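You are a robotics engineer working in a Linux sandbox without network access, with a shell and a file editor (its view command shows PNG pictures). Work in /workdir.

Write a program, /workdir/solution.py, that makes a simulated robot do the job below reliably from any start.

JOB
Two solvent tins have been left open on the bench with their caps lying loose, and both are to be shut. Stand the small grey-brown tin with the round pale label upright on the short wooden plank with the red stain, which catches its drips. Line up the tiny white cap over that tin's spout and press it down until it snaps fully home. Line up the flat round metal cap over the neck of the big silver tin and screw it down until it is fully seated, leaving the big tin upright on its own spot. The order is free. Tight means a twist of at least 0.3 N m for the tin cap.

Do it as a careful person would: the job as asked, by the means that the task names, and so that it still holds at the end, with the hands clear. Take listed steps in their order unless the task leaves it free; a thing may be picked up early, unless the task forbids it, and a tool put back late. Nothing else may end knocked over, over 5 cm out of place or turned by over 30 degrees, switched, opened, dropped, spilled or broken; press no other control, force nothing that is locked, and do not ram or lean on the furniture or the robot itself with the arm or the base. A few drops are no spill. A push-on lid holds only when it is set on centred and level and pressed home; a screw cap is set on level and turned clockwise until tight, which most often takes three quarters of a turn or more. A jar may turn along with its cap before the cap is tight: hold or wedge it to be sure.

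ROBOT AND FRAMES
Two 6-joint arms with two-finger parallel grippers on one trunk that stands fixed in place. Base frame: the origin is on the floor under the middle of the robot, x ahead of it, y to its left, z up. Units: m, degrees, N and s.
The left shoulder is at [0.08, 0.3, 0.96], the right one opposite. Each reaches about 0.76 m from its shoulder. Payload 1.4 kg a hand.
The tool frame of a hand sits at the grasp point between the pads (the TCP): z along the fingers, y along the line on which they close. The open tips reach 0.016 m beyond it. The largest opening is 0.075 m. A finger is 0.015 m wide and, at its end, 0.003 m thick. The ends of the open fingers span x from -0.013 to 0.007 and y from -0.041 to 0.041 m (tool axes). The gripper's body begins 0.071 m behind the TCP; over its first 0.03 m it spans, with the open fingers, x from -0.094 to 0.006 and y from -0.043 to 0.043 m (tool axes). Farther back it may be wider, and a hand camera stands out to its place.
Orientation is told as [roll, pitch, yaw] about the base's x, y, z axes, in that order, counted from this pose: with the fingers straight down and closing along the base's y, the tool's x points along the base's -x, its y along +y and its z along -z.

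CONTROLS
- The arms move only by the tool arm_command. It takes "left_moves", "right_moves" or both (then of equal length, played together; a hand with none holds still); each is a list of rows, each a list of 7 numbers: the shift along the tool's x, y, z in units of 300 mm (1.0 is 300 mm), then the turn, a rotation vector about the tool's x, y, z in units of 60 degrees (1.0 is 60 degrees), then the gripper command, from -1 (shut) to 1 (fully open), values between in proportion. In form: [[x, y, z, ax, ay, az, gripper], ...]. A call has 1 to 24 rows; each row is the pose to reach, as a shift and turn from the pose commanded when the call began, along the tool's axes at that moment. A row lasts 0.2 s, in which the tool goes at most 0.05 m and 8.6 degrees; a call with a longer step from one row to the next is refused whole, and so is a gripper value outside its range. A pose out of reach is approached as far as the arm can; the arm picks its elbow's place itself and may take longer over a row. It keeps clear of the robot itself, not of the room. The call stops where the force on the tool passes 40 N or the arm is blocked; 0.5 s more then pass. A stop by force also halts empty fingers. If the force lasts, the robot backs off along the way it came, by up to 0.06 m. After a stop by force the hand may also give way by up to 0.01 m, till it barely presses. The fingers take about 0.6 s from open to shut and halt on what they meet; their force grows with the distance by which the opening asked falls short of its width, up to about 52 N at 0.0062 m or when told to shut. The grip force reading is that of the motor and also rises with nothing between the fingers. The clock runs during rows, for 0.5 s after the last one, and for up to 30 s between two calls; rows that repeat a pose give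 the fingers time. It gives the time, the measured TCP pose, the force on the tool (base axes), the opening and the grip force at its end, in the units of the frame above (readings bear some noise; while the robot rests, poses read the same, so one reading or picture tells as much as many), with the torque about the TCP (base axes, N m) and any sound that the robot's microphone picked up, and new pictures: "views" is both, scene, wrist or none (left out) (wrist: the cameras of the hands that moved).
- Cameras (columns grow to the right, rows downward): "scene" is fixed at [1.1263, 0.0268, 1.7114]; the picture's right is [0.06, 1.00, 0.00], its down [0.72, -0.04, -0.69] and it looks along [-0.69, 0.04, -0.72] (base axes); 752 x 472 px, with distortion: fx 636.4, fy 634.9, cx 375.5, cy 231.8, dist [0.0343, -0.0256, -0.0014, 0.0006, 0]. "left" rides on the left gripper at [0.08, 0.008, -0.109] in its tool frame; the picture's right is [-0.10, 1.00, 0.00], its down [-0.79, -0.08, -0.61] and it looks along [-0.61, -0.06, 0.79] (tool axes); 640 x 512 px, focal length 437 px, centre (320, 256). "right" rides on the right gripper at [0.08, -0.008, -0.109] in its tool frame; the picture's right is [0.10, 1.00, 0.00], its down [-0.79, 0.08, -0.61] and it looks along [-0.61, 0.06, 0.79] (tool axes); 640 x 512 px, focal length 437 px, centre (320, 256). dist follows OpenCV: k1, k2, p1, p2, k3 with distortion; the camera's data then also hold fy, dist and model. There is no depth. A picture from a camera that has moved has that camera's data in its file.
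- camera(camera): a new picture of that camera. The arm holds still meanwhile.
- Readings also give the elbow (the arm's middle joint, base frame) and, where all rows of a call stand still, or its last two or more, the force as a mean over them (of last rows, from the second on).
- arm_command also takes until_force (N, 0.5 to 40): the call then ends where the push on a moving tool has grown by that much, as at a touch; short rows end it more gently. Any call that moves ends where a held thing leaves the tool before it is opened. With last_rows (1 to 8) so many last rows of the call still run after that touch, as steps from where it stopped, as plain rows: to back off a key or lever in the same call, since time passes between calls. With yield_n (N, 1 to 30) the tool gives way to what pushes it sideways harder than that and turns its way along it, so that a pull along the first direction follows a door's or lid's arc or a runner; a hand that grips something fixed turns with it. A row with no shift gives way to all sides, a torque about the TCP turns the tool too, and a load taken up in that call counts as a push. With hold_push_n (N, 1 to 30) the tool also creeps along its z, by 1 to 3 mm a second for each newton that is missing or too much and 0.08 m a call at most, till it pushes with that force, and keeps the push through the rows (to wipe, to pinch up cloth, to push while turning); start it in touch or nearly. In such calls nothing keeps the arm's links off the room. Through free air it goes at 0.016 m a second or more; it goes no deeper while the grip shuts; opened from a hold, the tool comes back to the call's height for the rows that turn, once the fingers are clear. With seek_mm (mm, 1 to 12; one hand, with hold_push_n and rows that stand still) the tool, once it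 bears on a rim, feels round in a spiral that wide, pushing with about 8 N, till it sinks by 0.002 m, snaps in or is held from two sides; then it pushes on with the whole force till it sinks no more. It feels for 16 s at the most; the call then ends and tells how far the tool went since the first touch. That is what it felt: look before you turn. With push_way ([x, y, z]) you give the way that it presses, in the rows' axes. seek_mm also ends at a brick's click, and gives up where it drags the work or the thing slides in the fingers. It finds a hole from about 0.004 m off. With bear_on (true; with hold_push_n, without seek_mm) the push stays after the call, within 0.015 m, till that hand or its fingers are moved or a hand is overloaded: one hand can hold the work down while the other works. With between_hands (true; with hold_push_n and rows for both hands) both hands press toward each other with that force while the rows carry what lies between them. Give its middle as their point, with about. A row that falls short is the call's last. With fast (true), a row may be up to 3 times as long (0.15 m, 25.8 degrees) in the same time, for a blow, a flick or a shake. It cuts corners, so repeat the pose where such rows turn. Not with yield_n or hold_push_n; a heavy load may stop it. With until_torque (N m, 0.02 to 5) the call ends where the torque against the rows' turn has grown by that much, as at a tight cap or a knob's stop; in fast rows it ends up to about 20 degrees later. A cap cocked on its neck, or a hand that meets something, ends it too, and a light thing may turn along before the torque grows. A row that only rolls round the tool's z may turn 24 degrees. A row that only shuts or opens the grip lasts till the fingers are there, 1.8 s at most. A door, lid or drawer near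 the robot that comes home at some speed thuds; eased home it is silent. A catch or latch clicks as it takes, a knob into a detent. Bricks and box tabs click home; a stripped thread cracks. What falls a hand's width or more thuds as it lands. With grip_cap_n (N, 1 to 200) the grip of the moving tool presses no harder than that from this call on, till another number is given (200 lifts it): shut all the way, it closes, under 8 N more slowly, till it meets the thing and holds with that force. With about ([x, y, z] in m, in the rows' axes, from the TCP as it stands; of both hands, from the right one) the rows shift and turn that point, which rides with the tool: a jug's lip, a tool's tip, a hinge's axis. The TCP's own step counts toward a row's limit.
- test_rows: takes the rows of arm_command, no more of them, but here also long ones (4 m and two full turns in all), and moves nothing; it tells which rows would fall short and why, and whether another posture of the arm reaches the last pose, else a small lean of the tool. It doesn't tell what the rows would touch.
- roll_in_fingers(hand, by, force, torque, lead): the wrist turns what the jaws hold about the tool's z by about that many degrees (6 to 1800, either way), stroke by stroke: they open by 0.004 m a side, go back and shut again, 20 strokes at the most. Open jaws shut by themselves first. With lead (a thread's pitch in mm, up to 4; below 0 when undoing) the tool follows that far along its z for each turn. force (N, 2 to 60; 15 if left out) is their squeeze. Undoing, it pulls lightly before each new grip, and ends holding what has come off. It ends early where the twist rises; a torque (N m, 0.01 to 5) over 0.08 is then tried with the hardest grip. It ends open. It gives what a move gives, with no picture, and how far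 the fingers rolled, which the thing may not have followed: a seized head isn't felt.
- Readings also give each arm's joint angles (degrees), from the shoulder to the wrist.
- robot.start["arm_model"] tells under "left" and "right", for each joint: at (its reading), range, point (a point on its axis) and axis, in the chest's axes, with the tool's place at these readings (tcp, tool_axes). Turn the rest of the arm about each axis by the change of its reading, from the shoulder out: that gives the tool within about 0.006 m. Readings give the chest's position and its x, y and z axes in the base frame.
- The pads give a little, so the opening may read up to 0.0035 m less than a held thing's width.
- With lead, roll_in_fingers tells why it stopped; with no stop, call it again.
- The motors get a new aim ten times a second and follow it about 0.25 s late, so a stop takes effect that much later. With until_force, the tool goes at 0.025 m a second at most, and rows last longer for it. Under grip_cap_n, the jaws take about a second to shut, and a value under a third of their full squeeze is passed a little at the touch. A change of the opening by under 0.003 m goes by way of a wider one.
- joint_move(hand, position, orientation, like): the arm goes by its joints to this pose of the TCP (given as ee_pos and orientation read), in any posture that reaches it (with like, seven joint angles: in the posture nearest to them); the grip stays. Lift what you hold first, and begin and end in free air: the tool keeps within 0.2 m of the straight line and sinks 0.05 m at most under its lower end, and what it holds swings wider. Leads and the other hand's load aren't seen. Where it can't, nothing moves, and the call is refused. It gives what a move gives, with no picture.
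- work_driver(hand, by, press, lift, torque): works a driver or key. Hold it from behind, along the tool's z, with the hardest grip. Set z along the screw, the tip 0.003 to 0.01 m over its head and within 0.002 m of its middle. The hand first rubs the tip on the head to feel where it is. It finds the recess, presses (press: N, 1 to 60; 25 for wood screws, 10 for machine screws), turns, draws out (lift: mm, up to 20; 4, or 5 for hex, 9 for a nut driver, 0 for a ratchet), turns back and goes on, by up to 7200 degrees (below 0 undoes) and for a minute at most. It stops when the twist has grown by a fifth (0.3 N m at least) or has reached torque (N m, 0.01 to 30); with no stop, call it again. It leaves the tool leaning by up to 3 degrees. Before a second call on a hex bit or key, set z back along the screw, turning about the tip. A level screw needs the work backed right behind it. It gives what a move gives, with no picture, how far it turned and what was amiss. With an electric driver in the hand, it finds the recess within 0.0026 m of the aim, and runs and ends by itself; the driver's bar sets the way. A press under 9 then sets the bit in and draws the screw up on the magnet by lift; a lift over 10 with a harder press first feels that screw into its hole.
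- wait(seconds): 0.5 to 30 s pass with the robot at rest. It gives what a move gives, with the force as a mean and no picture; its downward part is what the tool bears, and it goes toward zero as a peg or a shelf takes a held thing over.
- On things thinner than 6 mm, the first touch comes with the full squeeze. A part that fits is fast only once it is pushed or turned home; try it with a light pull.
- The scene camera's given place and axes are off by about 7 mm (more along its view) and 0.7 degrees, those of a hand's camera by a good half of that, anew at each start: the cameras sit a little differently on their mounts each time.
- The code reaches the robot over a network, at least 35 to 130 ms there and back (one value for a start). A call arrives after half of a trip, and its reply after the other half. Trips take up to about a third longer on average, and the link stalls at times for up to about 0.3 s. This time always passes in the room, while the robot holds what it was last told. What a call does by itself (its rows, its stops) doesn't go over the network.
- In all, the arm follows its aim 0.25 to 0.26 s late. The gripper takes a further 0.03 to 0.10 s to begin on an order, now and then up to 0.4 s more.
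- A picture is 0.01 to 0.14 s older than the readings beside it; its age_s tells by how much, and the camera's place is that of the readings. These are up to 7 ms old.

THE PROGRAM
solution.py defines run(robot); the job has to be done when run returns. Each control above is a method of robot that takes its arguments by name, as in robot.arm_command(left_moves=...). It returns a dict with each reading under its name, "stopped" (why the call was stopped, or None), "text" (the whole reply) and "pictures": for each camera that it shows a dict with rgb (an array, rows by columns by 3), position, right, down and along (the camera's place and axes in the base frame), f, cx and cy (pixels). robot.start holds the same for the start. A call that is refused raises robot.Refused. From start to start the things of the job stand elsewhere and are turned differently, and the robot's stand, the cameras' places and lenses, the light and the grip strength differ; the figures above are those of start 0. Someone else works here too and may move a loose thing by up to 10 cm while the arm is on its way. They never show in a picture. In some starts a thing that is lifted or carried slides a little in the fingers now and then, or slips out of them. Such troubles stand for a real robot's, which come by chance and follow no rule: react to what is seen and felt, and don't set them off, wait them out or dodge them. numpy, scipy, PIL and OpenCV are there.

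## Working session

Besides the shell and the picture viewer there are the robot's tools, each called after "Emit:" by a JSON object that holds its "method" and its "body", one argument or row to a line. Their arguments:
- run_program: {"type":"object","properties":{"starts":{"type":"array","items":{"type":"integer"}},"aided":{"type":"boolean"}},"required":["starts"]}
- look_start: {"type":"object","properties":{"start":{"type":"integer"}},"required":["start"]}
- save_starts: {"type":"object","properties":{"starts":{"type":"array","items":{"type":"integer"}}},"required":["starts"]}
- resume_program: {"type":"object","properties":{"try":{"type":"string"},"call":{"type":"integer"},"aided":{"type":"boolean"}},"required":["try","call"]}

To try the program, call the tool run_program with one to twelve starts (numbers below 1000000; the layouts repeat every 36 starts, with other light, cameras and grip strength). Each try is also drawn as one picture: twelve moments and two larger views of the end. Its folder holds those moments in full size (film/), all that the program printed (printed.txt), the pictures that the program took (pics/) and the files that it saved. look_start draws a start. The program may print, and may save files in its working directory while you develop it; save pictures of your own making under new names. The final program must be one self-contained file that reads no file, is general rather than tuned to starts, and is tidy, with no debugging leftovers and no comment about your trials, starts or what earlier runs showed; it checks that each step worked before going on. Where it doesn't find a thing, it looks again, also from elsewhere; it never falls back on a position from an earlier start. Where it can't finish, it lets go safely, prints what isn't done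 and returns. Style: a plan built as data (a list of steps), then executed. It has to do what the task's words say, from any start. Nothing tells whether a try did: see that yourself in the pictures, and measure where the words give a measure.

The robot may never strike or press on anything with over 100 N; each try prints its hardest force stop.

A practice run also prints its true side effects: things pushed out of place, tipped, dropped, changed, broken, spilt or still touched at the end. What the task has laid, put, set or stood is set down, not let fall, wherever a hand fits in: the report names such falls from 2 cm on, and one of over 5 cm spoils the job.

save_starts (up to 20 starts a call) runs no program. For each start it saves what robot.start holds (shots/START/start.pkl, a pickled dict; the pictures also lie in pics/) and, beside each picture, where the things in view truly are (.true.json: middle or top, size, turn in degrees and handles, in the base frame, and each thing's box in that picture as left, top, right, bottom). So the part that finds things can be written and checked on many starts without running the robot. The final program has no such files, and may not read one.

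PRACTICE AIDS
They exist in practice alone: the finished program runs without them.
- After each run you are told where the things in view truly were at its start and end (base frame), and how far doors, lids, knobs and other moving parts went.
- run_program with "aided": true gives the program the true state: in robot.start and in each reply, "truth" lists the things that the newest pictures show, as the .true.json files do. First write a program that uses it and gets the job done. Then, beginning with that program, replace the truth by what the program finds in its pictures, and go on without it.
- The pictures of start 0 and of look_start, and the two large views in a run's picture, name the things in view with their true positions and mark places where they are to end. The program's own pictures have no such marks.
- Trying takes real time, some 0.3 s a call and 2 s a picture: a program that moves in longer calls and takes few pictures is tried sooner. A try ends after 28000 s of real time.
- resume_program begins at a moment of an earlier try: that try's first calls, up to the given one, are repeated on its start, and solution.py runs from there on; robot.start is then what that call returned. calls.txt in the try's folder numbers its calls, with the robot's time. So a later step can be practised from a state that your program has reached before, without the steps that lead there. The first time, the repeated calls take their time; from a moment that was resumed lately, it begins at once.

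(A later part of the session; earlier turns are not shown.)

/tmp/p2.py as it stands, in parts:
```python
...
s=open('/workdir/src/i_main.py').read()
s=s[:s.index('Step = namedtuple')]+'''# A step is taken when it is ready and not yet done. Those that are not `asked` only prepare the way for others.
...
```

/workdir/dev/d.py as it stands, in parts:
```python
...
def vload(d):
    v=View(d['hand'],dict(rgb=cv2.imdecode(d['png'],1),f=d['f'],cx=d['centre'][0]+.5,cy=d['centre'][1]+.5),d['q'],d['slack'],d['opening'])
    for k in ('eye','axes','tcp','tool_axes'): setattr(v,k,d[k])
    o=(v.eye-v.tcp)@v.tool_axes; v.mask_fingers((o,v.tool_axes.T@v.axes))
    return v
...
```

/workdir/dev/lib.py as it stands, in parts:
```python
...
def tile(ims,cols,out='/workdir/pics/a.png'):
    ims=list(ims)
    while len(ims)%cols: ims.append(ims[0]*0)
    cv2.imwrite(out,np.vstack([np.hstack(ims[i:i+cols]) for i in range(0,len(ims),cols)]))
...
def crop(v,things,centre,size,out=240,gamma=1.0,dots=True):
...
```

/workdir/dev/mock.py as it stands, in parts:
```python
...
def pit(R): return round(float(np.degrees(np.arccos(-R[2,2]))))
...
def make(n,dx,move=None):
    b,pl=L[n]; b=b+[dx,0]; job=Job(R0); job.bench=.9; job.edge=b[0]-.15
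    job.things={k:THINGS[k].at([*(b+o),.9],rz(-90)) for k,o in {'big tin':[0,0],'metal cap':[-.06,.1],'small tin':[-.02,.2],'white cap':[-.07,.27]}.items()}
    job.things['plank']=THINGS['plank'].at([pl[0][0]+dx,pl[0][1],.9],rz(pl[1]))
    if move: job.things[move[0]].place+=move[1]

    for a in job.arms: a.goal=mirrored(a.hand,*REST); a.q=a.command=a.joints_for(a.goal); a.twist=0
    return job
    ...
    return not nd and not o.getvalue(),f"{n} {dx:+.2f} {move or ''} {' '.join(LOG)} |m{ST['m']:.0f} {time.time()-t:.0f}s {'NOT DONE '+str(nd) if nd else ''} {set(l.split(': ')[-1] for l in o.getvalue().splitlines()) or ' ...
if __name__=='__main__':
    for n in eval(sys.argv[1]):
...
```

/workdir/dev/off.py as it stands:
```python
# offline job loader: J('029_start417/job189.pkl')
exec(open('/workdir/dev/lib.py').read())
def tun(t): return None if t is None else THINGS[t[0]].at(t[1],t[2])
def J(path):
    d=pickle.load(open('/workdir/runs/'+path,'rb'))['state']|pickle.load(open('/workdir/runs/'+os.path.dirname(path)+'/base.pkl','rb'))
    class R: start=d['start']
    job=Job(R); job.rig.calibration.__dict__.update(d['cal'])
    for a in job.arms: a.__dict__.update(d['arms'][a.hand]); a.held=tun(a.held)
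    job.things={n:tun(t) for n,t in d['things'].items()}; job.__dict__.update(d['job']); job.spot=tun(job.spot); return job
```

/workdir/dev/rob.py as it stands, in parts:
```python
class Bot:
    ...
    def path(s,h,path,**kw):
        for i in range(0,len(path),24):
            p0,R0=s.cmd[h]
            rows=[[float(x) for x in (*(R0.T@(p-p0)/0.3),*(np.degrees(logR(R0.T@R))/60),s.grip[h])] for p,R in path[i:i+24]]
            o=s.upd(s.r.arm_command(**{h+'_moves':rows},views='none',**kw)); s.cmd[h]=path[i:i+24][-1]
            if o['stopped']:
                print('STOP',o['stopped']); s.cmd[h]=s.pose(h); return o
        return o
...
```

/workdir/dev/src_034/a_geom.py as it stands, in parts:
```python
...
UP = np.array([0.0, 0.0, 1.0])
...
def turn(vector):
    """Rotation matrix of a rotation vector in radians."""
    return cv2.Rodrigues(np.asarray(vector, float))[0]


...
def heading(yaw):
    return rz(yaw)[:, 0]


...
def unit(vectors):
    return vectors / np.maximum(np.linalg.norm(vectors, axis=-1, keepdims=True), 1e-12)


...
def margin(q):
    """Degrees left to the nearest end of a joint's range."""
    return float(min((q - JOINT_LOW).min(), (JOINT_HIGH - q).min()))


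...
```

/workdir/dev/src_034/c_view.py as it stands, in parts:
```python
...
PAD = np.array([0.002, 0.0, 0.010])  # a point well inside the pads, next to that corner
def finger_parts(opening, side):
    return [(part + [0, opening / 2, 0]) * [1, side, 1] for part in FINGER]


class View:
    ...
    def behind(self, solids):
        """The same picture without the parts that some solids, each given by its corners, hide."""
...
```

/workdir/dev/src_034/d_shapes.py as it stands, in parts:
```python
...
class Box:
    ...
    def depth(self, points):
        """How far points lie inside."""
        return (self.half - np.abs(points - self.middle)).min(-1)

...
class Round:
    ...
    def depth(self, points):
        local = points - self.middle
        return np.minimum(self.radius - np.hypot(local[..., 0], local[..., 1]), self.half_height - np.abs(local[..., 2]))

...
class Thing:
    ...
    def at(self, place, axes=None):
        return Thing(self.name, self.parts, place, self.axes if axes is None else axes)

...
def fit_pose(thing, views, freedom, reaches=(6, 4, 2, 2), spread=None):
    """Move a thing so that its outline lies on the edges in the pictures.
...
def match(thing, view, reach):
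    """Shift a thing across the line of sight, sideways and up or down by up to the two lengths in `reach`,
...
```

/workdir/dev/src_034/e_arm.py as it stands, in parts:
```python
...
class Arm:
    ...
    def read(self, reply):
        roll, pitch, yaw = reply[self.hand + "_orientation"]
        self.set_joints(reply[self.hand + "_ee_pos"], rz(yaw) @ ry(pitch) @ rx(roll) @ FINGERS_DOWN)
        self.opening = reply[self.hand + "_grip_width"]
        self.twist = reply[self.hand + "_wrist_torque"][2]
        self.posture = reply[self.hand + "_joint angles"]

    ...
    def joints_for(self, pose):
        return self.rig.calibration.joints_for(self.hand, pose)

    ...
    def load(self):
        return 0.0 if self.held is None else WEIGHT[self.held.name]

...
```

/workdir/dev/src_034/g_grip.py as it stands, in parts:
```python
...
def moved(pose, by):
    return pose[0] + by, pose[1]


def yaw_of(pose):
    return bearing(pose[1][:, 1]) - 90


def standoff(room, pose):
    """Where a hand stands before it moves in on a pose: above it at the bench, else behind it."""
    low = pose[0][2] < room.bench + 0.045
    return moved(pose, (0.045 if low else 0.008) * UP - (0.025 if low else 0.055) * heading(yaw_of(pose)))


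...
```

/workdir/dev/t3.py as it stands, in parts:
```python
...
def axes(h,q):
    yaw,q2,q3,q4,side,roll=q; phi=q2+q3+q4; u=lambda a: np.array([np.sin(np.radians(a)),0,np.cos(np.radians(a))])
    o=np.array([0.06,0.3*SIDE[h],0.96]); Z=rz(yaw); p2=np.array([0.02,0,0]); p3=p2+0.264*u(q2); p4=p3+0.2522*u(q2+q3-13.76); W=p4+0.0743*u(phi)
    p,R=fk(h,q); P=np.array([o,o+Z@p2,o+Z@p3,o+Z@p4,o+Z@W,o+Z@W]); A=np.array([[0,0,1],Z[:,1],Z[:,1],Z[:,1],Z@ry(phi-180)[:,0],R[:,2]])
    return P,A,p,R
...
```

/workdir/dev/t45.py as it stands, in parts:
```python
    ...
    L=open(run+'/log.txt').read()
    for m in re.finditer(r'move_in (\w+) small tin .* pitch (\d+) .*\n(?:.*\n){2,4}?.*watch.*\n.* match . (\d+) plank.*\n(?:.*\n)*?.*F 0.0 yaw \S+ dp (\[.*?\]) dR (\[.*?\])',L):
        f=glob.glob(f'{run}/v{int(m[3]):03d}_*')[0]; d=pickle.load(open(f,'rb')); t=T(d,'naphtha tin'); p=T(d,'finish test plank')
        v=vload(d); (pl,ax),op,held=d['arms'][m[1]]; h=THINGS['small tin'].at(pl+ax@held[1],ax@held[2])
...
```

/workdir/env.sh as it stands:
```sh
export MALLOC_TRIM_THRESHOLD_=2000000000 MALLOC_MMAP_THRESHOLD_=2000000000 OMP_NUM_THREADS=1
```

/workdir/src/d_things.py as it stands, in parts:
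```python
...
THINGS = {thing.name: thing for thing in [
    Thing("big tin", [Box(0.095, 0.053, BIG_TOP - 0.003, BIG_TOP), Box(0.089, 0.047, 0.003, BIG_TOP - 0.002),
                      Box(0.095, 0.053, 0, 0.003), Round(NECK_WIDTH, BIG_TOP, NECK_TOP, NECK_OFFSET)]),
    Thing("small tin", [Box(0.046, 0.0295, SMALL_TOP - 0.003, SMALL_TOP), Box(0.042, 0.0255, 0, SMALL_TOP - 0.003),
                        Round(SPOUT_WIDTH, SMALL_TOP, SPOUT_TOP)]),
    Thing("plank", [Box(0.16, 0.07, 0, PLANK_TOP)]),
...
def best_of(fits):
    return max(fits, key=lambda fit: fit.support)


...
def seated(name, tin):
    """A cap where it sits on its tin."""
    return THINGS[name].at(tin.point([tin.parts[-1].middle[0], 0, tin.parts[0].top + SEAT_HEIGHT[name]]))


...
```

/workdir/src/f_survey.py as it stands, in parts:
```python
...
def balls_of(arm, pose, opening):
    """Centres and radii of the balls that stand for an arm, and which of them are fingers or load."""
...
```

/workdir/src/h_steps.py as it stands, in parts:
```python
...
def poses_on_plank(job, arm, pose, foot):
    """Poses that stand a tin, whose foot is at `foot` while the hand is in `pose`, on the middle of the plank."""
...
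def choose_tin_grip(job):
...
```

```bash
cd /workdir && . env.sh; cat > dev/t52.py <<'EOF'
exec(open('/workdir/dev/lib.py').read())
def T(d,n):
    t=d['truth'] or []; t=t['things'] if isinstance(t,dict) else t
    return next((x for x in t if x['name']==n),None)
ims=[]
for f in sys.argv[1:]:
    d=pickle.load(open('/workdir/runs/'+f,'rb')); v=vload(d)
    (pl,ax),op,held=d['arms']['left']; h=THINGS['small tin'].at(pl+ax@held[1],ax@held[2])
    print(f,h.place,T(d,'naphtha tin'),T(d,'spout cap'),T(d,'finish test plank'),d['things']['plank'][1])
    ims.append(crop(v,[h,THINGS['plank'].at(*d['things']['plank'][1:])],h.place+[0,0,.04],.24,520))
tile(ims,len(ims))
EOF
grep -A12 "STEP stand" runs/037_start20038/log.txt | cut -c1-200; grep FOUND runs/037_start20038/log.txt | cut -c1-200 | sed -n 3,4p; ls runs/037_start20038/v09* runs/037_start20038/v10*; sed -n 184,202p runs/037_start20041/calls.txt | tr '\n' ';'
```

```text
86[154] STEP stand the small tin on the plank
86[154] move_in left small tin [610. -14. 971.] yaw 0 pitch 60 margin 27
89[164]     match l 89 small tin [2.4 0.5] s0.41
91[166]     match l 91 small tin [-1.2  0.3] s0.39
93[172]   grasp small tin 0.046 F 20.5 dp [1.  0.4 0.3]
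98[196]   watch right [ 612.  204. 1010.] yaw 75 pitch 87
99[196]     match r 99 plank [ 0.8 -1.4] s0.64
100[197]     ~ l F 0.0 yaw 1 dp [-0.1  0.3 -1.9] dR [-0.2  0.   0.1] T 0.06 w 0.047 f [-6.4, -0.9, -2.6]
101[198]     ~ l F 0.0 yaw 1 dp [-0.6 -1.  -1.2] dR [ 0.1  0.2 -0.4] T 0.02 w 0.047 f [-1.5, 0.1, 0.2]
102[200]     ~ l F 0.0 yaw 1 dp [2.1 0.2 3.4] dR [-0.1 -0.6  0. ] T -0.05 w 0.047 f [4.7, 0.2, 1.3]
103[201]     ~ l F 0.0 yaw 1 dp [5.3 0.4 9.5] dR [ 0.4 -1.9 -0.2] T 0.0 w 0.047 f [2.2, 0.1, 3.1]
104[202]     ~ l F 0.0 yaw 1 dp [2.8 0.5 2.5] dR [ 0.2 -0.8  0. ] T -0.03 w 0.047 f [-0.6, -0.6, -3.2]
104[202]   release left
--
129[248] STEP stand the small tin on the plank
129[248] move_in left small tin [650. 306. 993.] yaw -1 pitch 45 margin 22
132[257]     match l 132 small tin [-0.9 -1.4] s0.42
134[258]     match l 134 small tin [0.  0.6] s0.35
136[264]   grasp small tin 0.0458 F 21.2 dp [-0.3  0.1 -0.9]
142[280]   watch right [ 612.  204. 1010.] yaw 75 pitch 87
143[280]     match r 143 plank [ 0.6 -1.9] s0.61
144[281]     ~ l F 0.0 yaw 1 dp [ 0.   1.  -3.8] dR [-0.   0.4  0.1] T 0.05 w 0.046 f [9.8, 0.4, 1.2]
145[282]     ~ l F 0.0 yaw 1 dp [ 0.9  1.  -4.4] dR [-0.   0.4  0.1] T 0.04 w 0.046 f [9.1, 1.0, 1.5]
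146[284]     ~ l F 0.0 yaw 1 dp [ 1.   0.3 -4.1] dR [0.  0.4 0. ] T 0.06 w 0.046 f [2.7, 0.5, -1.0]
147[285]     ~ l F 0.0 yaw 1 dp [ 0.4  0.3 -3.4] dR [0.  0.3 0. ] T 0.01 w 0.046 f [8.8, 0.0, 1.7]
148[286]     ~ l F 0.0 yaw 1 dp [ 0.7  0.2 -2.3] dR [0.  0.3 0. ] T 0.01 w 0.046 f [6.8, 0.8, 1.3]
149[288]     ~ l F 0.0 yaw 1 dp [2.3 0.3 4.3] dR [ 0.  -0.8  0. ] T 0.04 w 0.046 f [7.3, 0.5, 2.5]
129[248] FOUND bench 0.897 edge 0.484 big tin [ 636. -216.  896.] -90 s0.47; small tin [650. 306. 918.] 89 s0.43; plank [634. 309. 897.] 91 s0.55; metal cap [ 574. -116.  897.] 0 s0.66; white cap [ 65
176[335] FOUND bench 0.897 edge 0.484 big tin [ 636. -216.  896.] -90 s0.48; small tin [638. 310. 918.] 89 s0.41; plank [634. 309. 897.] 91 s0.56; metal cap [ 575. -116.  897.] 0 s0.67; white cap [ 63
runs/037_start20038/v091_left.pkl
runs/037_start20038/v099_right.pkl
184 329.9 s camera;185 330.1 s camera;186 331.2 s arm_command;187 332.0 s arm_command;188 334.2 s arm_command;189 339.9 s arm_command;190 344.8 s arm_command;191 345.6 s arm_command;192 346.4 s arm_command;193 347.2 s arm_command;194 348.6 s arm_command;195 349.6 s arm_command;196 350.7 s arm_command;197 351.9 s arm_command;198 352.9 s arm_command;199 355.0 s arm_command;200 361.0 s arm_command;201 363.8 s arm_command;202 364.5 s joint_move;ls: cannot access 'runs/037_start20038/v10*': No such file or directory
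```

```bash
cd /workdir && . env.sh; python3 dev/t52.py 037_start20038/v099_right.pkl 037_start20023/v103_right.pkl 034_start5029/v101_right.pkl
```

```text
037_start20038/v099_right.pkl [0.64 0.31 0.96] {'name': 'naphtha tin', 'centre': [0.648, 0.304, 1.002], 'size': [0.048, 0.031, 0.125], 'yaw': -89.0, 'tilt': 7, 'foot_top_z': [0.937, 1.066]} {'name': 'spout cap', 'centre': [0.642, 0.305, 1.059], 'size': [0.013, 0.013, 0.016], 'yaw': -90.0, 'tilt': 7, 'foot_top_z': [1.05, 1.068]} {'name': 'finish test plank', 'centre': [0.641, 0.304, 0.91], 'size': [0.16, 0.07, 0.02], 'yaw': 90.0, 'tilt': 0, 'foot_top_z': [0.9, 0.92]} [0.63 0.31 0.9 ]
037_start20023/v103_right.pkl [0.58 0.41 0.96] {'name': 'naphtha tin', 'centre': [0.595, 0.41, 1.007], 'size': [0.048, 0.031, 0.125], 'yaw': -78.0, 'tilt': 11, 'foot_top_z': [0.942, 1.071]} {'name': 'spout cap', 'centre': [0.585, 0.407, 1.063], 'size': [0.013, 0.013, 0.016], 'yaw': -82.0, 'tilt': 11, 'foot_top_z': [1.054, 1.073]} {'name': 'finish test plank', 'centre': [0.589, 0.405, 0.91], 'size': [0.16, 0.07, 0.02], 'yaw': 15.0, 'tilt': 0, 'foot_top_z': [0.9, 0.92]} [0.58 0.41 0.9 ]
034_start5029/v101_right.pkl [0.62 0.23 0.94] {'name': 'naphtha tin', 'centre': [0.616, 0.225, 0.984], 'size': [0.048, 0.031, 0.125], 'yaw': -98.0, 'tilt': 15, 'foot_top_z': [0.92, 1.049]} {'name': 'spout cap', 'centre': [0.602, 0.227, 1.04], 'size': [0.013, 0.013, 0.016], 'yaw': -103.0, 'tilt': 15, 'foot_top_z': [1.031, 1.05]} {'name': 'finish test plank', 'centre': [0.611, 0.226, 0.91], 'size': [0.16, 0.07, 0.02], 'yaw': -89.0, 'tilt': 0, 'foot_top_z': [0.9, 0.92]} [0.62 0.23 0.9 ]
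```

View /workdir/pics/a.png

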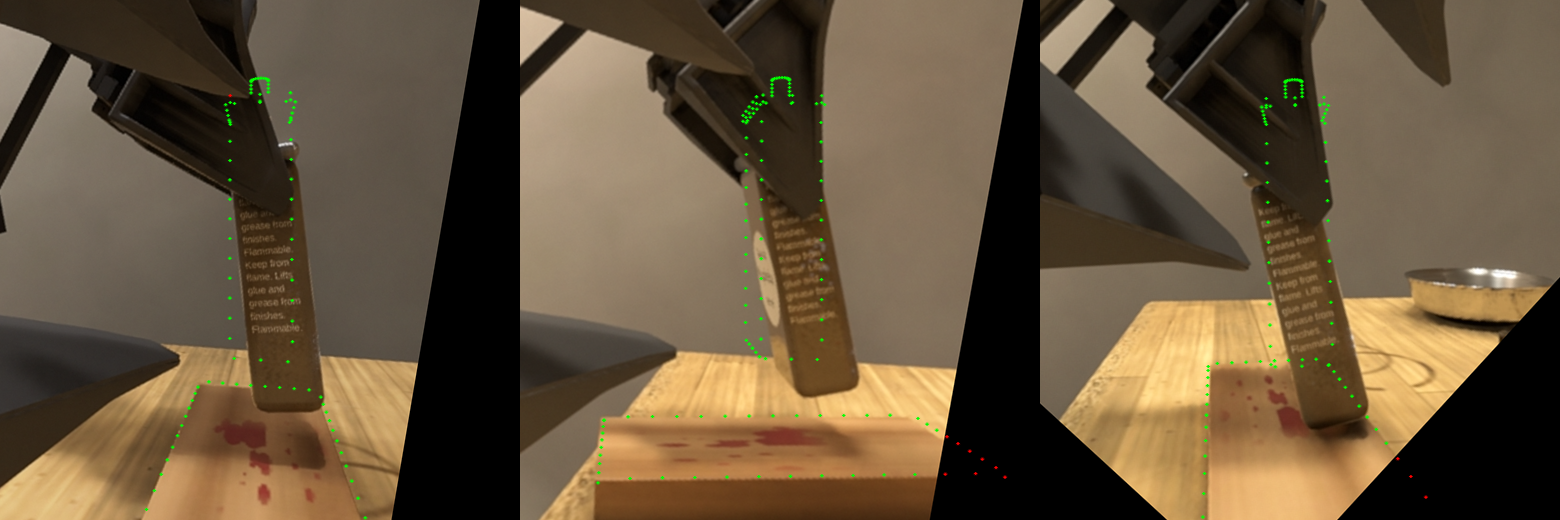

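```bash
cd /workdir && . env.sh; cat > dev/t53.py <<'EOF'
exec(open('/workdir/dev/off.py').read())
job=J('037_start20041/job167.pkl'); d=pickle.load(open('/workdir/runs/037_start20041/v185_left.pkl','rb'))['state']
for a in job.arms: a.__dict__.update(d['arms'][a.hand]); a.held=tun(a.held)
job.things={n:tun(t) for n,t in d['things'].items()}
L,R=job.arms
print('R goal',R.goal[0],yaw_of(R.goal),R.joints_for(R.goal),margin(R.joints_for(R.goal)),'L',L.goal[0],L.joints_for(L.goal))
L.goal=standoff(job,L.goal)
for h in (0,.01,.02,.03,.04,.05):
    p=moved(R.taken_at,h*UP); c,r,f=balls_of(R,p,.03)
    g={n:(-t.depth(c)-r).min().round(3) for n,t in job.things.items()}; b=np.maximum(job.edge-c[:,0],c[:,2]-job.bench)-r
    oc,orr,_=balls_of(L,L.goal,.075); dd=np.linalg.norm(c[:,None]-oc,axis=2)-orr-r[:,None]
    print(h,R.joints_for(p),g,'bench',b[~f].min().round(3),b[~f].argmin(),'arm',dd.min().round(3),np.unravel_index(dd.argmin(),dd.shape),len(c),len(oc))
print(oc[-15:],c[-15:])
EOF
python3 dev/t53.py; ls runs/037_start20041/film
```

```text
R goal [ 0.65 -0.18  1.11] 11.970249488551943 [11.19 43.58 31.8  48.61  0.62 -2.37] 4.7975345592835446 L [ 0.6  -0.09  1.07] [-37.82  42.26  48.91  29.2  -12.79  97.63]
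0 [23.06 34.17 95.6  -5.77  0.76 -2.47] {'big tin': np.float64(0.016), 'small tin': np.float64(0.241), 'plank': np.float64(0.178), 'white cap': np.float64(0.26)} bench 0.015 7 arm 0.018 (np.int64(27), np.int64(9)) 43 43
0.01 [23.06 33.23 94.64 -3.86  0.76 -2.47] {'big tin': np.float64(0.016), 'small tin': np.float64(0.241), 'plank': np.float64(0.178), 'white cap': np.float64(0.26)} bench 0.015 7 arm 0.008 (np.int64(27), np.int64(9)) 43 43
0.02 [23.06 32.35 93.59 -1.94  0.76 -2.47] {'big tin': np.float64(0.013), 'small tin': np.float64(0.241), 'plank': np.float64(0.178), 'white cap': np.float64(0.26)} bench 0.015 7 arm -0.002 (np.int64(27), np.int64(9)) 43 43
0.03 [23.05 31.53 92.46  0.02  0.77 -2.47] {'big tin': np.float64(0.013), 'small tin': np.float64(0.241), 'plank': np.float64(0.178), 'white cap': np.float64(0.26)} bench 0.015 7 arm -0.011 (np.int64(27), np.int64(9)) 43 43
0.04 [23.05 30.78 91.22  1.99  0.77 -2.47] {'big tin': np.float64(0.013), 'small tin': np.float64(0.241), 'plank': np.float64(0.178), 'white cap': np.float64(0.26)} bench 0.015 7 arm -0.018 (np.int64(27), np.int64(9)) 43 43
0.05 [23.05 30.11 89.9   4.    0.77 -2.47] {'big tin': np.float64(0.013), 'small tin': np.float64(0.241), 'plank': np.float64(0.178), 'white cap': np.float64(0.26)} bench 0.021 7 arm -0.018 (np.int64(27), np.int64(9)) 43 43
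[[ 0.57  0.    1.11]
 [ 0.59 -0.02  1.15]
 [ 0.53 -0.03  1.11]
 [ 0.55 -0.05  1.15]
 [ 0.54  0.01  1.15]
 [ 0.52  0.04  1.17]
 [ 0.61  0.05  1.14]
 [ 0.65  0.08  1.14]
 [ 0.27  0.18  1.1 ]
 [ 0.31  0.16  1.12]
 [ 0.35  0.13  1.14]
 [ 0.39  0.11  1.17]
 [ 0.43  0.09  1.19]
 [ 0.47  0.07  1.21]
 [ 0.49  0.05  1.19]] [[ 0.53 -0.11  1.02]
 [ 0.51 -0.07  1.02]
 [ 0.55 -0.1   1.06]
 [ 0.54 -0.06  1.06]
 [ 0.5  -0.1   1.06]
 [ 0.47 -0.12  1.08]
 [ 0.47 -0.12  0.98]
 [ 0.45 -0.12  0.94]
 [ 0.19 -0.24  1.19]
 [ 0.23 -0.22  1.18]
 [ 0.28 -0.2   1.16]
 [ 0.32 -0.18  1.15]
 [ 0.37 -0.16  1.13]
 [ 0.41 -0.14  1.12]
 [ 0.44 -0.13  1.1 ]]
00_0s.png
01_23s.png
02_70s.png
03_99s.png
04_133s.png
05_170s.png
06_237s.png
07_303s.png
08_381s.png
09_478s.png
10_589s.png
11_697s.png
```

```bash
cd /workdir && for s in 20047 20038 20026; do grep -E "SLIDE|FOUND|F -5.0" runs/037_start$s/log.txt | sed 's/; small tin.*//; s/bench.*big/big/; s/ dR.*//' | sed -n 3,19p | cut -c1-100; echo; done
```

```text
129[233] FOUND big tin [ 689. -222.  896.] -90 s0.56
171[305] FOUND big tin [ 689. -222.  896.] -90 s0.56
171[305] SLIDE to [ 614. -192.  896.] -78
182[327]     ~ r F -5.0 yaw 7 dp [-0.6  0.2  0.2]
183[332]     ~ r F -5.0 yaw 19 dp [ 5.1 -4.6  3.7]
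184[333]     ~ r F -5.0 yaw 19 dp [ 4.8 -5.2  3.7]
206[367] FOUND big tin [ 632. -194.  896.] -82 s0.55
206[367] SLIDE to [ 602. -194.  896.] -82
214[386]     ~ r F -5.0 yaw 11 dp [ 0.7  0.4 -1.1]
215[389]     ~ r F -5.0 yaw 11 dp [ 4.3 -1.6  0. ]
216[390]     ~ r F -5.0 yaw 11 dp [ 5.  -2.8  0.1]
238[424] FOUND big tin [ 600. -196.  896.] -83 s0.55
293[520] FOUND big tin [ 600. -196.  896.] -83 s0.50
393[669] FOUND big tin [ 598. -198.  898.] -77 s0.48
393[669] SLIDE to [ 689. -222.  896.] -90
401[683]     ~ r F -5.0 yaw 21 dp [ 0.   0.8 -1.1]
403[691]     ~ r F -5.0 yaw 7 dp [-1.7  0.1  0.4]

129[248] FOUND big tin [ 636. -216.  896.] -90 s0.47
176[335] FOUND big tin [ 636. -216.  896.] -90 s0.48
176[335] SLIDE to [ 606. -201.  896.] -78
184[354]     ~ r F -5.0 yaw 8 dp [0.1 0.  0.9]
185[357]     ~ r F -5.0 yaw 20 dp [ 8.1 -4.4  3.3]
186[359]     ~ r F -5.0 yaw 20 dp [ 7.2 -4.1  4. ]
208[393] FOUND big tin [ 612. -204.  897.] -81 s0.48
208[393] SLIDE to [ 597. -204.  897.] -81
216[410]     ~ r F -5.0 yaw 10 dp [-0.  -0.3 -0.5]
217[412]     ~ r F -5.0 yaw 10 dp [ 6.  -1.4  0.1]
218[414]     ~ r F -5.0 yaw 10 dp [ 9.4 -2.  -0. ]
240[449] FOUND big tin [ 600. -206.  897.] -82 s0.48
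292[540] FOUND big tin [ 600. -205.  897.] -82 s0.44
391[691] FOUND big tin [ 600. -207.  898.] -76 s0.44
391[691] SLIDE to [ 636. -218.  896.] -90
399[705]     ~ r F -5.0 yaw 10 dp [-0.2  0.2 -1.4]
400[708]     ~ r F -5.0 yaw -4 dp [-4.3  2.3 -0.1]

137[257] FOUND big tin [ 634. -223.  896.] -90 s0.50
137[257] SLIDE to [ 589. -208.  896.] -78
145[276]     ~ r F -5.0 yaw 8 dp [ 2.5  0.1 -0.2]
146[279]     ~ r F -5.0 yaw 20 dp [ 8.5 -4.8  3. ]
147[281]     ~ r F -5.0 yaw 20 dp [ 7.7 -4.5  2.9]
169[316] FOUND big tin [ 598. -210.  896.] -82 s0.50
169[316] SLIDE to [ 598. -210.  896.] -60
180[333]     ~ r F -5.0 yaw 0 dp [ 0.1  0.1 -0.8]
181[339]     ~ r F -5.0 yaw 22 dp [2.  0.3 1.8]
182[340]     ~ r F -5.0 yaw 22 dp [3.4 0.2 2. ]
204[375] FOUND big tin [ 600. -208.  896.] -58 s0.49
256[471] FOUND big tin [ 600. -208.  896.] -58 s0.44
377[652] FOUND big tin [ 599. -210.  897.] -59 s0.45
377[652] SLIDE to [ 634. -225.  896.] -90
385[666]     ~ r F -5.0 yaw 20 dp [ 1.  -0.3  0.5]
387[674]     ~ r F -5.0 yaw -11 dp [-0.5  1.4  3.7]
388[675]     ~ r F -5.0 yaw -11 dp [0.1 2.5 4.9]
```

```bash
cd /workdir && . env.sh; cat > dev/t54.py <<'EOF'
exec(open('/workdir/dev/lib.py').read())
import re
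def T(d,n):
    t=d['truth'] or []; t=t['things'] if isinstance(t,dict) else t
    return next((x for x in t if x['name']==n),None)
def cases():
  for run in sorted(glob.glob('/workdir/runs/0[234][0-9]_*')):
    if not os.path.exists(run+'/log.txt') or int(run.split('/')[-1][:3])<28: continue
    L=open(run+'/log.txt').read()
    for m in re.finditer(r'watch.*\n.* match . (\d+) plank',L):
        f=glob.glob(f'{run}/v{int(m[1]):03d}_*')[0]; d=pickle.load(open(f,'rb')); t=T(d,'naphtha tin'); p=T(d,'finish test plank')
        if t is None: continue
        v=vload(d); h='left' if v.hand=='right' else 'right'; (pl,ax),op,held=d['arms'][h]
        tin=THINGS['small tin'].at(pl+ax@held[1],ax@held[2]); side=np.sign((v.eye-pl)@ax[:,1])
        yield run.split('/')[-1],d,v,v.behind([pl+part@ax.T for part in finger_parts(op,side)]),tin,pl,ax,t
def hanging(tin,view,place,axes):
    pad,hinge=place+axes@PAD,axes[:,1]
    swings=[turn(np.radians(angle)*hinge) for angle in range(-21,22,3)]
    guesses=[tin.at(pad+swing@(tin.place-pad-0.015*UP),swing@tin.axes) for swing in swings]
    fits=[match(g,view,(0.006,0.02)) for g in guesses]
    best=best_of(fits)
    return fit_pose(best,[view],[[*np.cross(UP,hinge),0,0,0],[*UP,0,0,0],[0,0,0,*(10*hinge)]],(3,2,2),0.003),fits
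if __name__=='__main__':
  for name,d,v0,v,tin,pl,ax,t in cases():
    t0=time.time(); s,fits=hanging(tin,v,pl,ax); out=heading(yaw_of((pl,ax)))
    bench=d['things']['plank'][1][2]
    ask=np.degrees(np.arccos(abs(unit((v.eye-pl)*[1,1,0])@ax[:,1])))
    print(name[4:].replace('start',''),f"ask{ask:.0f} true tilt {t.get('tilt')} slid {1000*(tin.place[2]-bench-(t['centre'][2]-.0622-.9)):.0f} | seen {-np.degrees(np.arcsin(s.axes[:,2]@out)):.1f} {1000*(tin.place[2]-s.place[2]):.0f} s{s.support:.2f} best{max(f.support for f in fits):.2f} med{np.median([f.support for f in fits]):.2f}",flush=True)
EOF
python3 dev/t54.py
```

```text
301 ask1 true tilt 2 slid 1 | seen -2.5 6 s0.39 best0.70 med0.26
302 ask1 true tilt 1 slid 2 | seen -0.7 4 s0.44 best0.59 med0.29
303 ask11 true tilt 1 slid 1 | seen 0.7 1 s0.45 best0.57 med0.27
304 ask1 true tilt 1 slid 6 | seen 0.4 13 s0.34 best0.55 med0.26
305 ask11 true tilt 0 slid 10 | seen 0.3 16 s0.33 best0.54 med0.23
307 ask1 true tilt 2 slid 0 | seen -2.7 11 s0.44 best0.69 med0.26
308 ask1 true tilt 2 slid 1 | seen -0.9 7 s0.38 best0.68 med0.27
309 ask2 true tilt 2 slid 2 | seen -2.8 10 s0.38 best0.62 med0.27
310 ask2 true tilt 1 slid 6 | seen -1.5 30 s0.29 best0.44 med0.28
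319 ask1 true tilt 3 slid 1 | seen -3.4 3 s0.48 best0.59 med0.25
333 ask11 true tilt 2 slid 1 | seen -2.0 13 s0.35 best0.54 med0.23
333 ask11 true tilt 2 slid 2 | seen -2.4 10 s0.35 best0.60 med0.25
341 ask11 true tilt 0 slid 2 | seen -0.9 -2 s0.38 best0.50 med0.25
356 ask22 true tilt 2 slid 15 | seen 1.8 15 s0.51 best0.55 med0.21
367 ask11 true tilt 2 slid 2 | seen -2.5 -2 s0.49 best0.58 med0.25
372 ask2 true tilt 2 slid 0 | seen 0.6 -1 s0.38 best0.58 med0.29
388 ask1 true tilt 2 slid 1 | seen -2.0 12 s0.41 best0.59 med0.30
395 ask2 true tilt 2 slid 1 | seen -1.2 11 s0.36 best0.56 med0.25
403 ask11 true tilt 1 slid 7 | seen 0.6 3 s0.40 best0.52 med0.23
417 ask2 true tilt 0 slid 7 | seen -0.1 6 s0.46 best0.59 med0.26
424 ask2 true tilt 2 slid 1 | seen -2.5 9 s0.48 best0.53 med0.27
438 ask1 true tilt 2 slid 1 | seen -2.0 0 s0.38 best0.55 med0.29
445 ask1 true tilt 0 slid 3 | seen 1.8 9 s0.45 best0.60 med0.28
1083 ask2 true tilt 3 slid 1 | seen -3.0 -0 s0.49 best0.59 med0.29
123466 ask2 true tilt 2 slid 1 | seen 0.3 10 s0.31 best0.46 med0.30
2216 ask1 true tilt 2 slid 1 | seen -1.9 17 s0.47 best0.58 med0.30
40541 ask1 true tilt 2 slid 2 | seen -1.6 3 s0.42 best0.64 med0.27
468 ask2 true tilt 2 slid 1 | seen -2.5 18 s0.33 best0.57 med0.27
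477 ask23 true tilt 2 slid 2 | seen -1.9 4 s0.45 best0.58 med0.26
499 ask2 true tilt 2 slid 0 | seen -2.9 -1 s0.50 best0.63 med0.30
503 ask1 true tilt 7 slid 9 | seen 8.0 12 s0.34 best0.59 med0.31
503 ask1 true tilt 0 slid 4 | seen 1.8 2 s0.46 best0.67 med0.36
517 ask1 true tilt 2 slid 1 | seen -2.5 1 s0.52 best0.61 med0.31
5530 ask2 true tilt 2 slid 2 | seen 0.5 10 s0.31 best0.52 med0.28
654321 ask2 true tilt 2 slid 2 | seen -1.1 0 s0.47 best0.61 med0.24
77558 ask1 true tilt 1 slid 8 | seen 0.9 3 s0.48 best0.62 med0.31
1001 ask1 true tilt 0 slid 0 | seen 0.3 0 s0.37 best0.53 med0.28
10064 ask0 true tilt 0 slid 2 | seen -0.1 2 s0.47 best0.64 med0.34
11071 ask1 true tilt 0 slid 2 | seen -0.2 2 s0.44 best0.62 med0.31
12078 ask0 true tilt 1 slid 3 | seen -0.4 2 s0.40 best0.57 med0.32
2008 ask1 true tilt 0 slid 0 | seen -0.3 2 s0.48 best0.65 med0.27
3015 ask0 true tilt 0 slid -0 | seen 1.4 1 s0.47 best0.71 med0.28
4022 ask0 true tilt 0 slid 2 | seen -0.2 7 s0.43 best0.61 med0.35
5029 ask1 true tilt 15 slid 25 | seen 14.2 19 s0.38 best0.57 med0.22
5029 ask0 true tilt 0 slid 2 | seen 0.2 0 s0.40 best0.76 med0.25
6036 ask1 true tilt 1 slid 0 | seen 0.2 -0 s0.44 best0.62 med0.29
7043 ask0 true tilt 0 slid 1 | seen -0.5 4 s0.51 best0.58 med0.28
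8050 ask1 true tilt 1 slid 1 | seen 0.3 22 s0.36 best0.56 med0.26
9057 ask0 true tilt 0 slid 2 | seen -0.3 5 s0.44 best0.54 med0.29
4022 ask0 true tilt 0 slid 2 | seen 0.1 -0 s0.47 best0.78 med0.31
4022 ask0 true tilt 0 slid 2 | seen 0.8 9 s0.40 best0.66 med0.31
20017 ask1 true tilt 1 slid 1 | seen 0.7 6 s0.41 best0.64 med0.25
20020 ask1 true tilt 0 slid 2 | seen -0.7 15 s0.43 best0.51 med0.28
20023 ask12 true tilt 11 slid 16 | seen 11.9 14 s0.39 best0.59 med0.22
20026 ask0 true tilt 0 slid 1 | seen -0.0 -0 s0.39 best0.63 med0.23
20029 ask0 true tilt 0 slid 1 | seen 0.6 -0 s0.46 best0.72 med0.29
20032 ask1 true tilt 0 slid 1 | seen 0.3 14 s0.42 best0.53 med0.29
20035 ask0 true tilt 2 slid 7 | seen 2.7 6 s0.40 best0.58 med0.23
20038 ask0 true tilt 7 slid 20 | seen 5.8 20 s0.41 best0.51 med0.21
20038 ask0 true tilt 0 slid 2 | seen -0.3 12 s0.50 best0.62 med0.26
20041 ask0 true tilt 1 slid 2 | seen 0.4 11 s0.40 best0.65 med0.25
20044 ask0 true tilt 0 slid 1 | seen 2.2 1 s0.37 best0.64 med0.27
20047 ask1 true tilt 1 slid 2 | seen -0.4 13 s0.46 best0.51 med0.28
20050 ask1 true tilt 0 slid 1 | seen 0.1 2 s0.32 best0.54 med0.25
```

```bash
cd /workdir && . env.sh; cat > dev/t55.py <<'EOF'
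import sys; sys.argv=sys.argv[:1]
exec(open('/workdir/dev/mock.py').read().split("if __name__")[0])
for n in range(36):
    ST.update(rows=0,m=99,turn=0); job=make(n,0); job.things['white cap']=seated('white cap',job.things['small tin'])
    arm,pose=choose_tin_grip(job); tin=job.things['small tin']; there=next(poses_on_plank(job,arm,pose,tin.place))
    pad=there[0]+there[1]@PAD; ok=[]
    for t in range(0,21,2):
        R=turn(np.radians(t)*there[1][:,1])@there[1]; p=(pad-R@PAD,R)
        if min(margin(arm.joints_for(moved(p,u*UP))) for u in(0,.04))>0: ok.append(t)
    print(n,f"h{pose[0][2]-.9:.2f} p{pit(pose[1])} corr{max(ok,default=-1)} {pit(R)}",end='; ')
EOF
python3 dev/t55.py
```

```text
0 h0.07 p50 corr0 30; 1 h0.07 p55 corr4 35; 2 h0.07 p50 corr20 30; 3 h0.07 p60 corr20 40; 4 h0.07 p55 corr14 35; 5 h0.07 p45 corr20 25; 6 h0.07 p55 corr2 35; 7 h0.07 p50 corr14 30; 8 h0.07 p50 corr2 30; 9 h0.07 p65 corr0 45; 10 h0.07 p60 corr20 40; 11 h0.07 p60 corr20 40; 12 h0.07 p50 corr20 30; 13 h0.07 p45 corr18 25; 14 h0.07 p45 corr20 25; 15 h0.07 p50 corr2 30; 16 h0.07 p45 corr20 25; 17 h0.07 p55 corr0 35; 18 h0.07 p45 corr20 25; 19 h0.07 p50 corr20 30; 20 h0.07 p45 corr16 25; 21 h0.07 p50 corr16 30; 22 h0.07 p60 corr16 40; 23 h0.07 p45 corr2 25; 24 h0.07 p50 corr20 30; 25 h0.07 p55 corr16 35; 26 h0.07 p45 corr20 25; 27 h0.07 p45 corr20 25; 28 h0.07 p55 corr18 35; 29 h0.07 p55 corr20 35; 30 h0.07 p50 corr20 30; 31 h0.09 p70 corr20 50; 32 h0.07 p55 corr4 35; 33 h0.07 p50 corr16 30; 34 h0.07 p45 corr6 25; 35 h0.07 p50 corr20 30; 
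```

```bash
cd /workdir && cat > dev/t56.py <<'EOF'
import re,glob,sys
for run in sorted(sum((glob.glob(f'/workdir/runs/{a}_*') for a in sys.argv[1:]),[])):
    L=open(run+'/log.txt').read()
    for m in re.finditer(r'match . \d+ plank.*\n(?:.*(?:match|SWING).*\n)*((?:.*~ . F 0.0.*\n)+)',L):
        print(run.split('start')[-1],[float(re.search(r'dp \[ *\S+ +\S+ +([-\d.]+)',l)[1]) for l in m[1].strip().split('\n')])
EOF
python3 dev/t56.py 036 037
```

```text
20016 [4.0, -0.1, 1.3, -1.9, 1.2, 8.3, 8.1, 2.2]
20019 [-4.3, -2.3, 1.9, 0.8, 3.6, 3.2, 4.1, 1.4]
20022 [-3.2, -3.3, -1.4, -1.2, -2.4, 3.4, 5.0, 1.1]
20025 [3.1, -3.4, -3.6, 1.3, 6.2, 0.5]
20028 [2.4, 1.5, 1.9, 1.4, 0.2, 2.6, 3.6, 1.5]
20031 [-4.2, -3.8, 2.7, 4.5, 1.2]
20034 [-0.2, 2.1, -0.0, 3.4, 0.2, 2.4, 3.6, 2.3]
20037 [0.5, -0.4, 0.9, -1.0, 0.1, 6.4, 7.3, 2.8]
20040 [1.2, -0.1, 0.3, 0.0, 0.6, 2.7, 3.7, 1.8]
20043 [-0.1, -0.8, -1.4, -0.8, -0.9, 3.0, 3.8, 1.6]
20046 [-2.0, 0.8, -0.5, -1.7, -1.4, 3.1, 3.8, 1.9]
20049 [0.1, 1.4, 3.1, 0.6, -0.6, 2.7, 3.5, 1.6]
20017 [-3.3, -3.5, -2.0, 1.3, -2.6, 3.2, 4.0, 1.1]
20020 [1.2, -0.8, -0.4, 0.3, 1.1, 3.3, 4.5, 1.7]
20023 [1.0, -0.0, -0.0, 5.7, 11.2, 2.3]
20026 [-0.8, 0.4, 0.3, 0.4, -0.3, 2.8, 3.4, 2.0]
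20029 [-0.4, -0.2, 0.6, 0.7, 1.5, 2.8, 3.8, 1.8]
20032 [2.3, -0.8, 1.3, -1.9, -3.6, 2.9, 4.6, 1.4]
20035 [0.1, -0.7, -1.8, -1.9, 2.8, 9.0, 9.7, 2.3]
20038 [-1.9, -1.2, 3.4, 9.5, 2.5]
20038 [-3.8, -4.4, -4.1, -3.4, -2.3, 4.3, 4.5, 1.7]
20041 [-0.3, -1.0, 0.4, 0.7, 2.3, 2.8, 3.9, 2.6]
20044 [0.8, -0.6, 1.7, 1.1, 0.5, 3.7, 4.6, 2.3]
20047 [2.1, 0.6, 0.6, 0.5, -0.5, 3.7, 4.7, 2.2]
20050 [2.1, -0.8, -1.2, -1.9, -2.6, 3.4, 4.5, 1.7]
```

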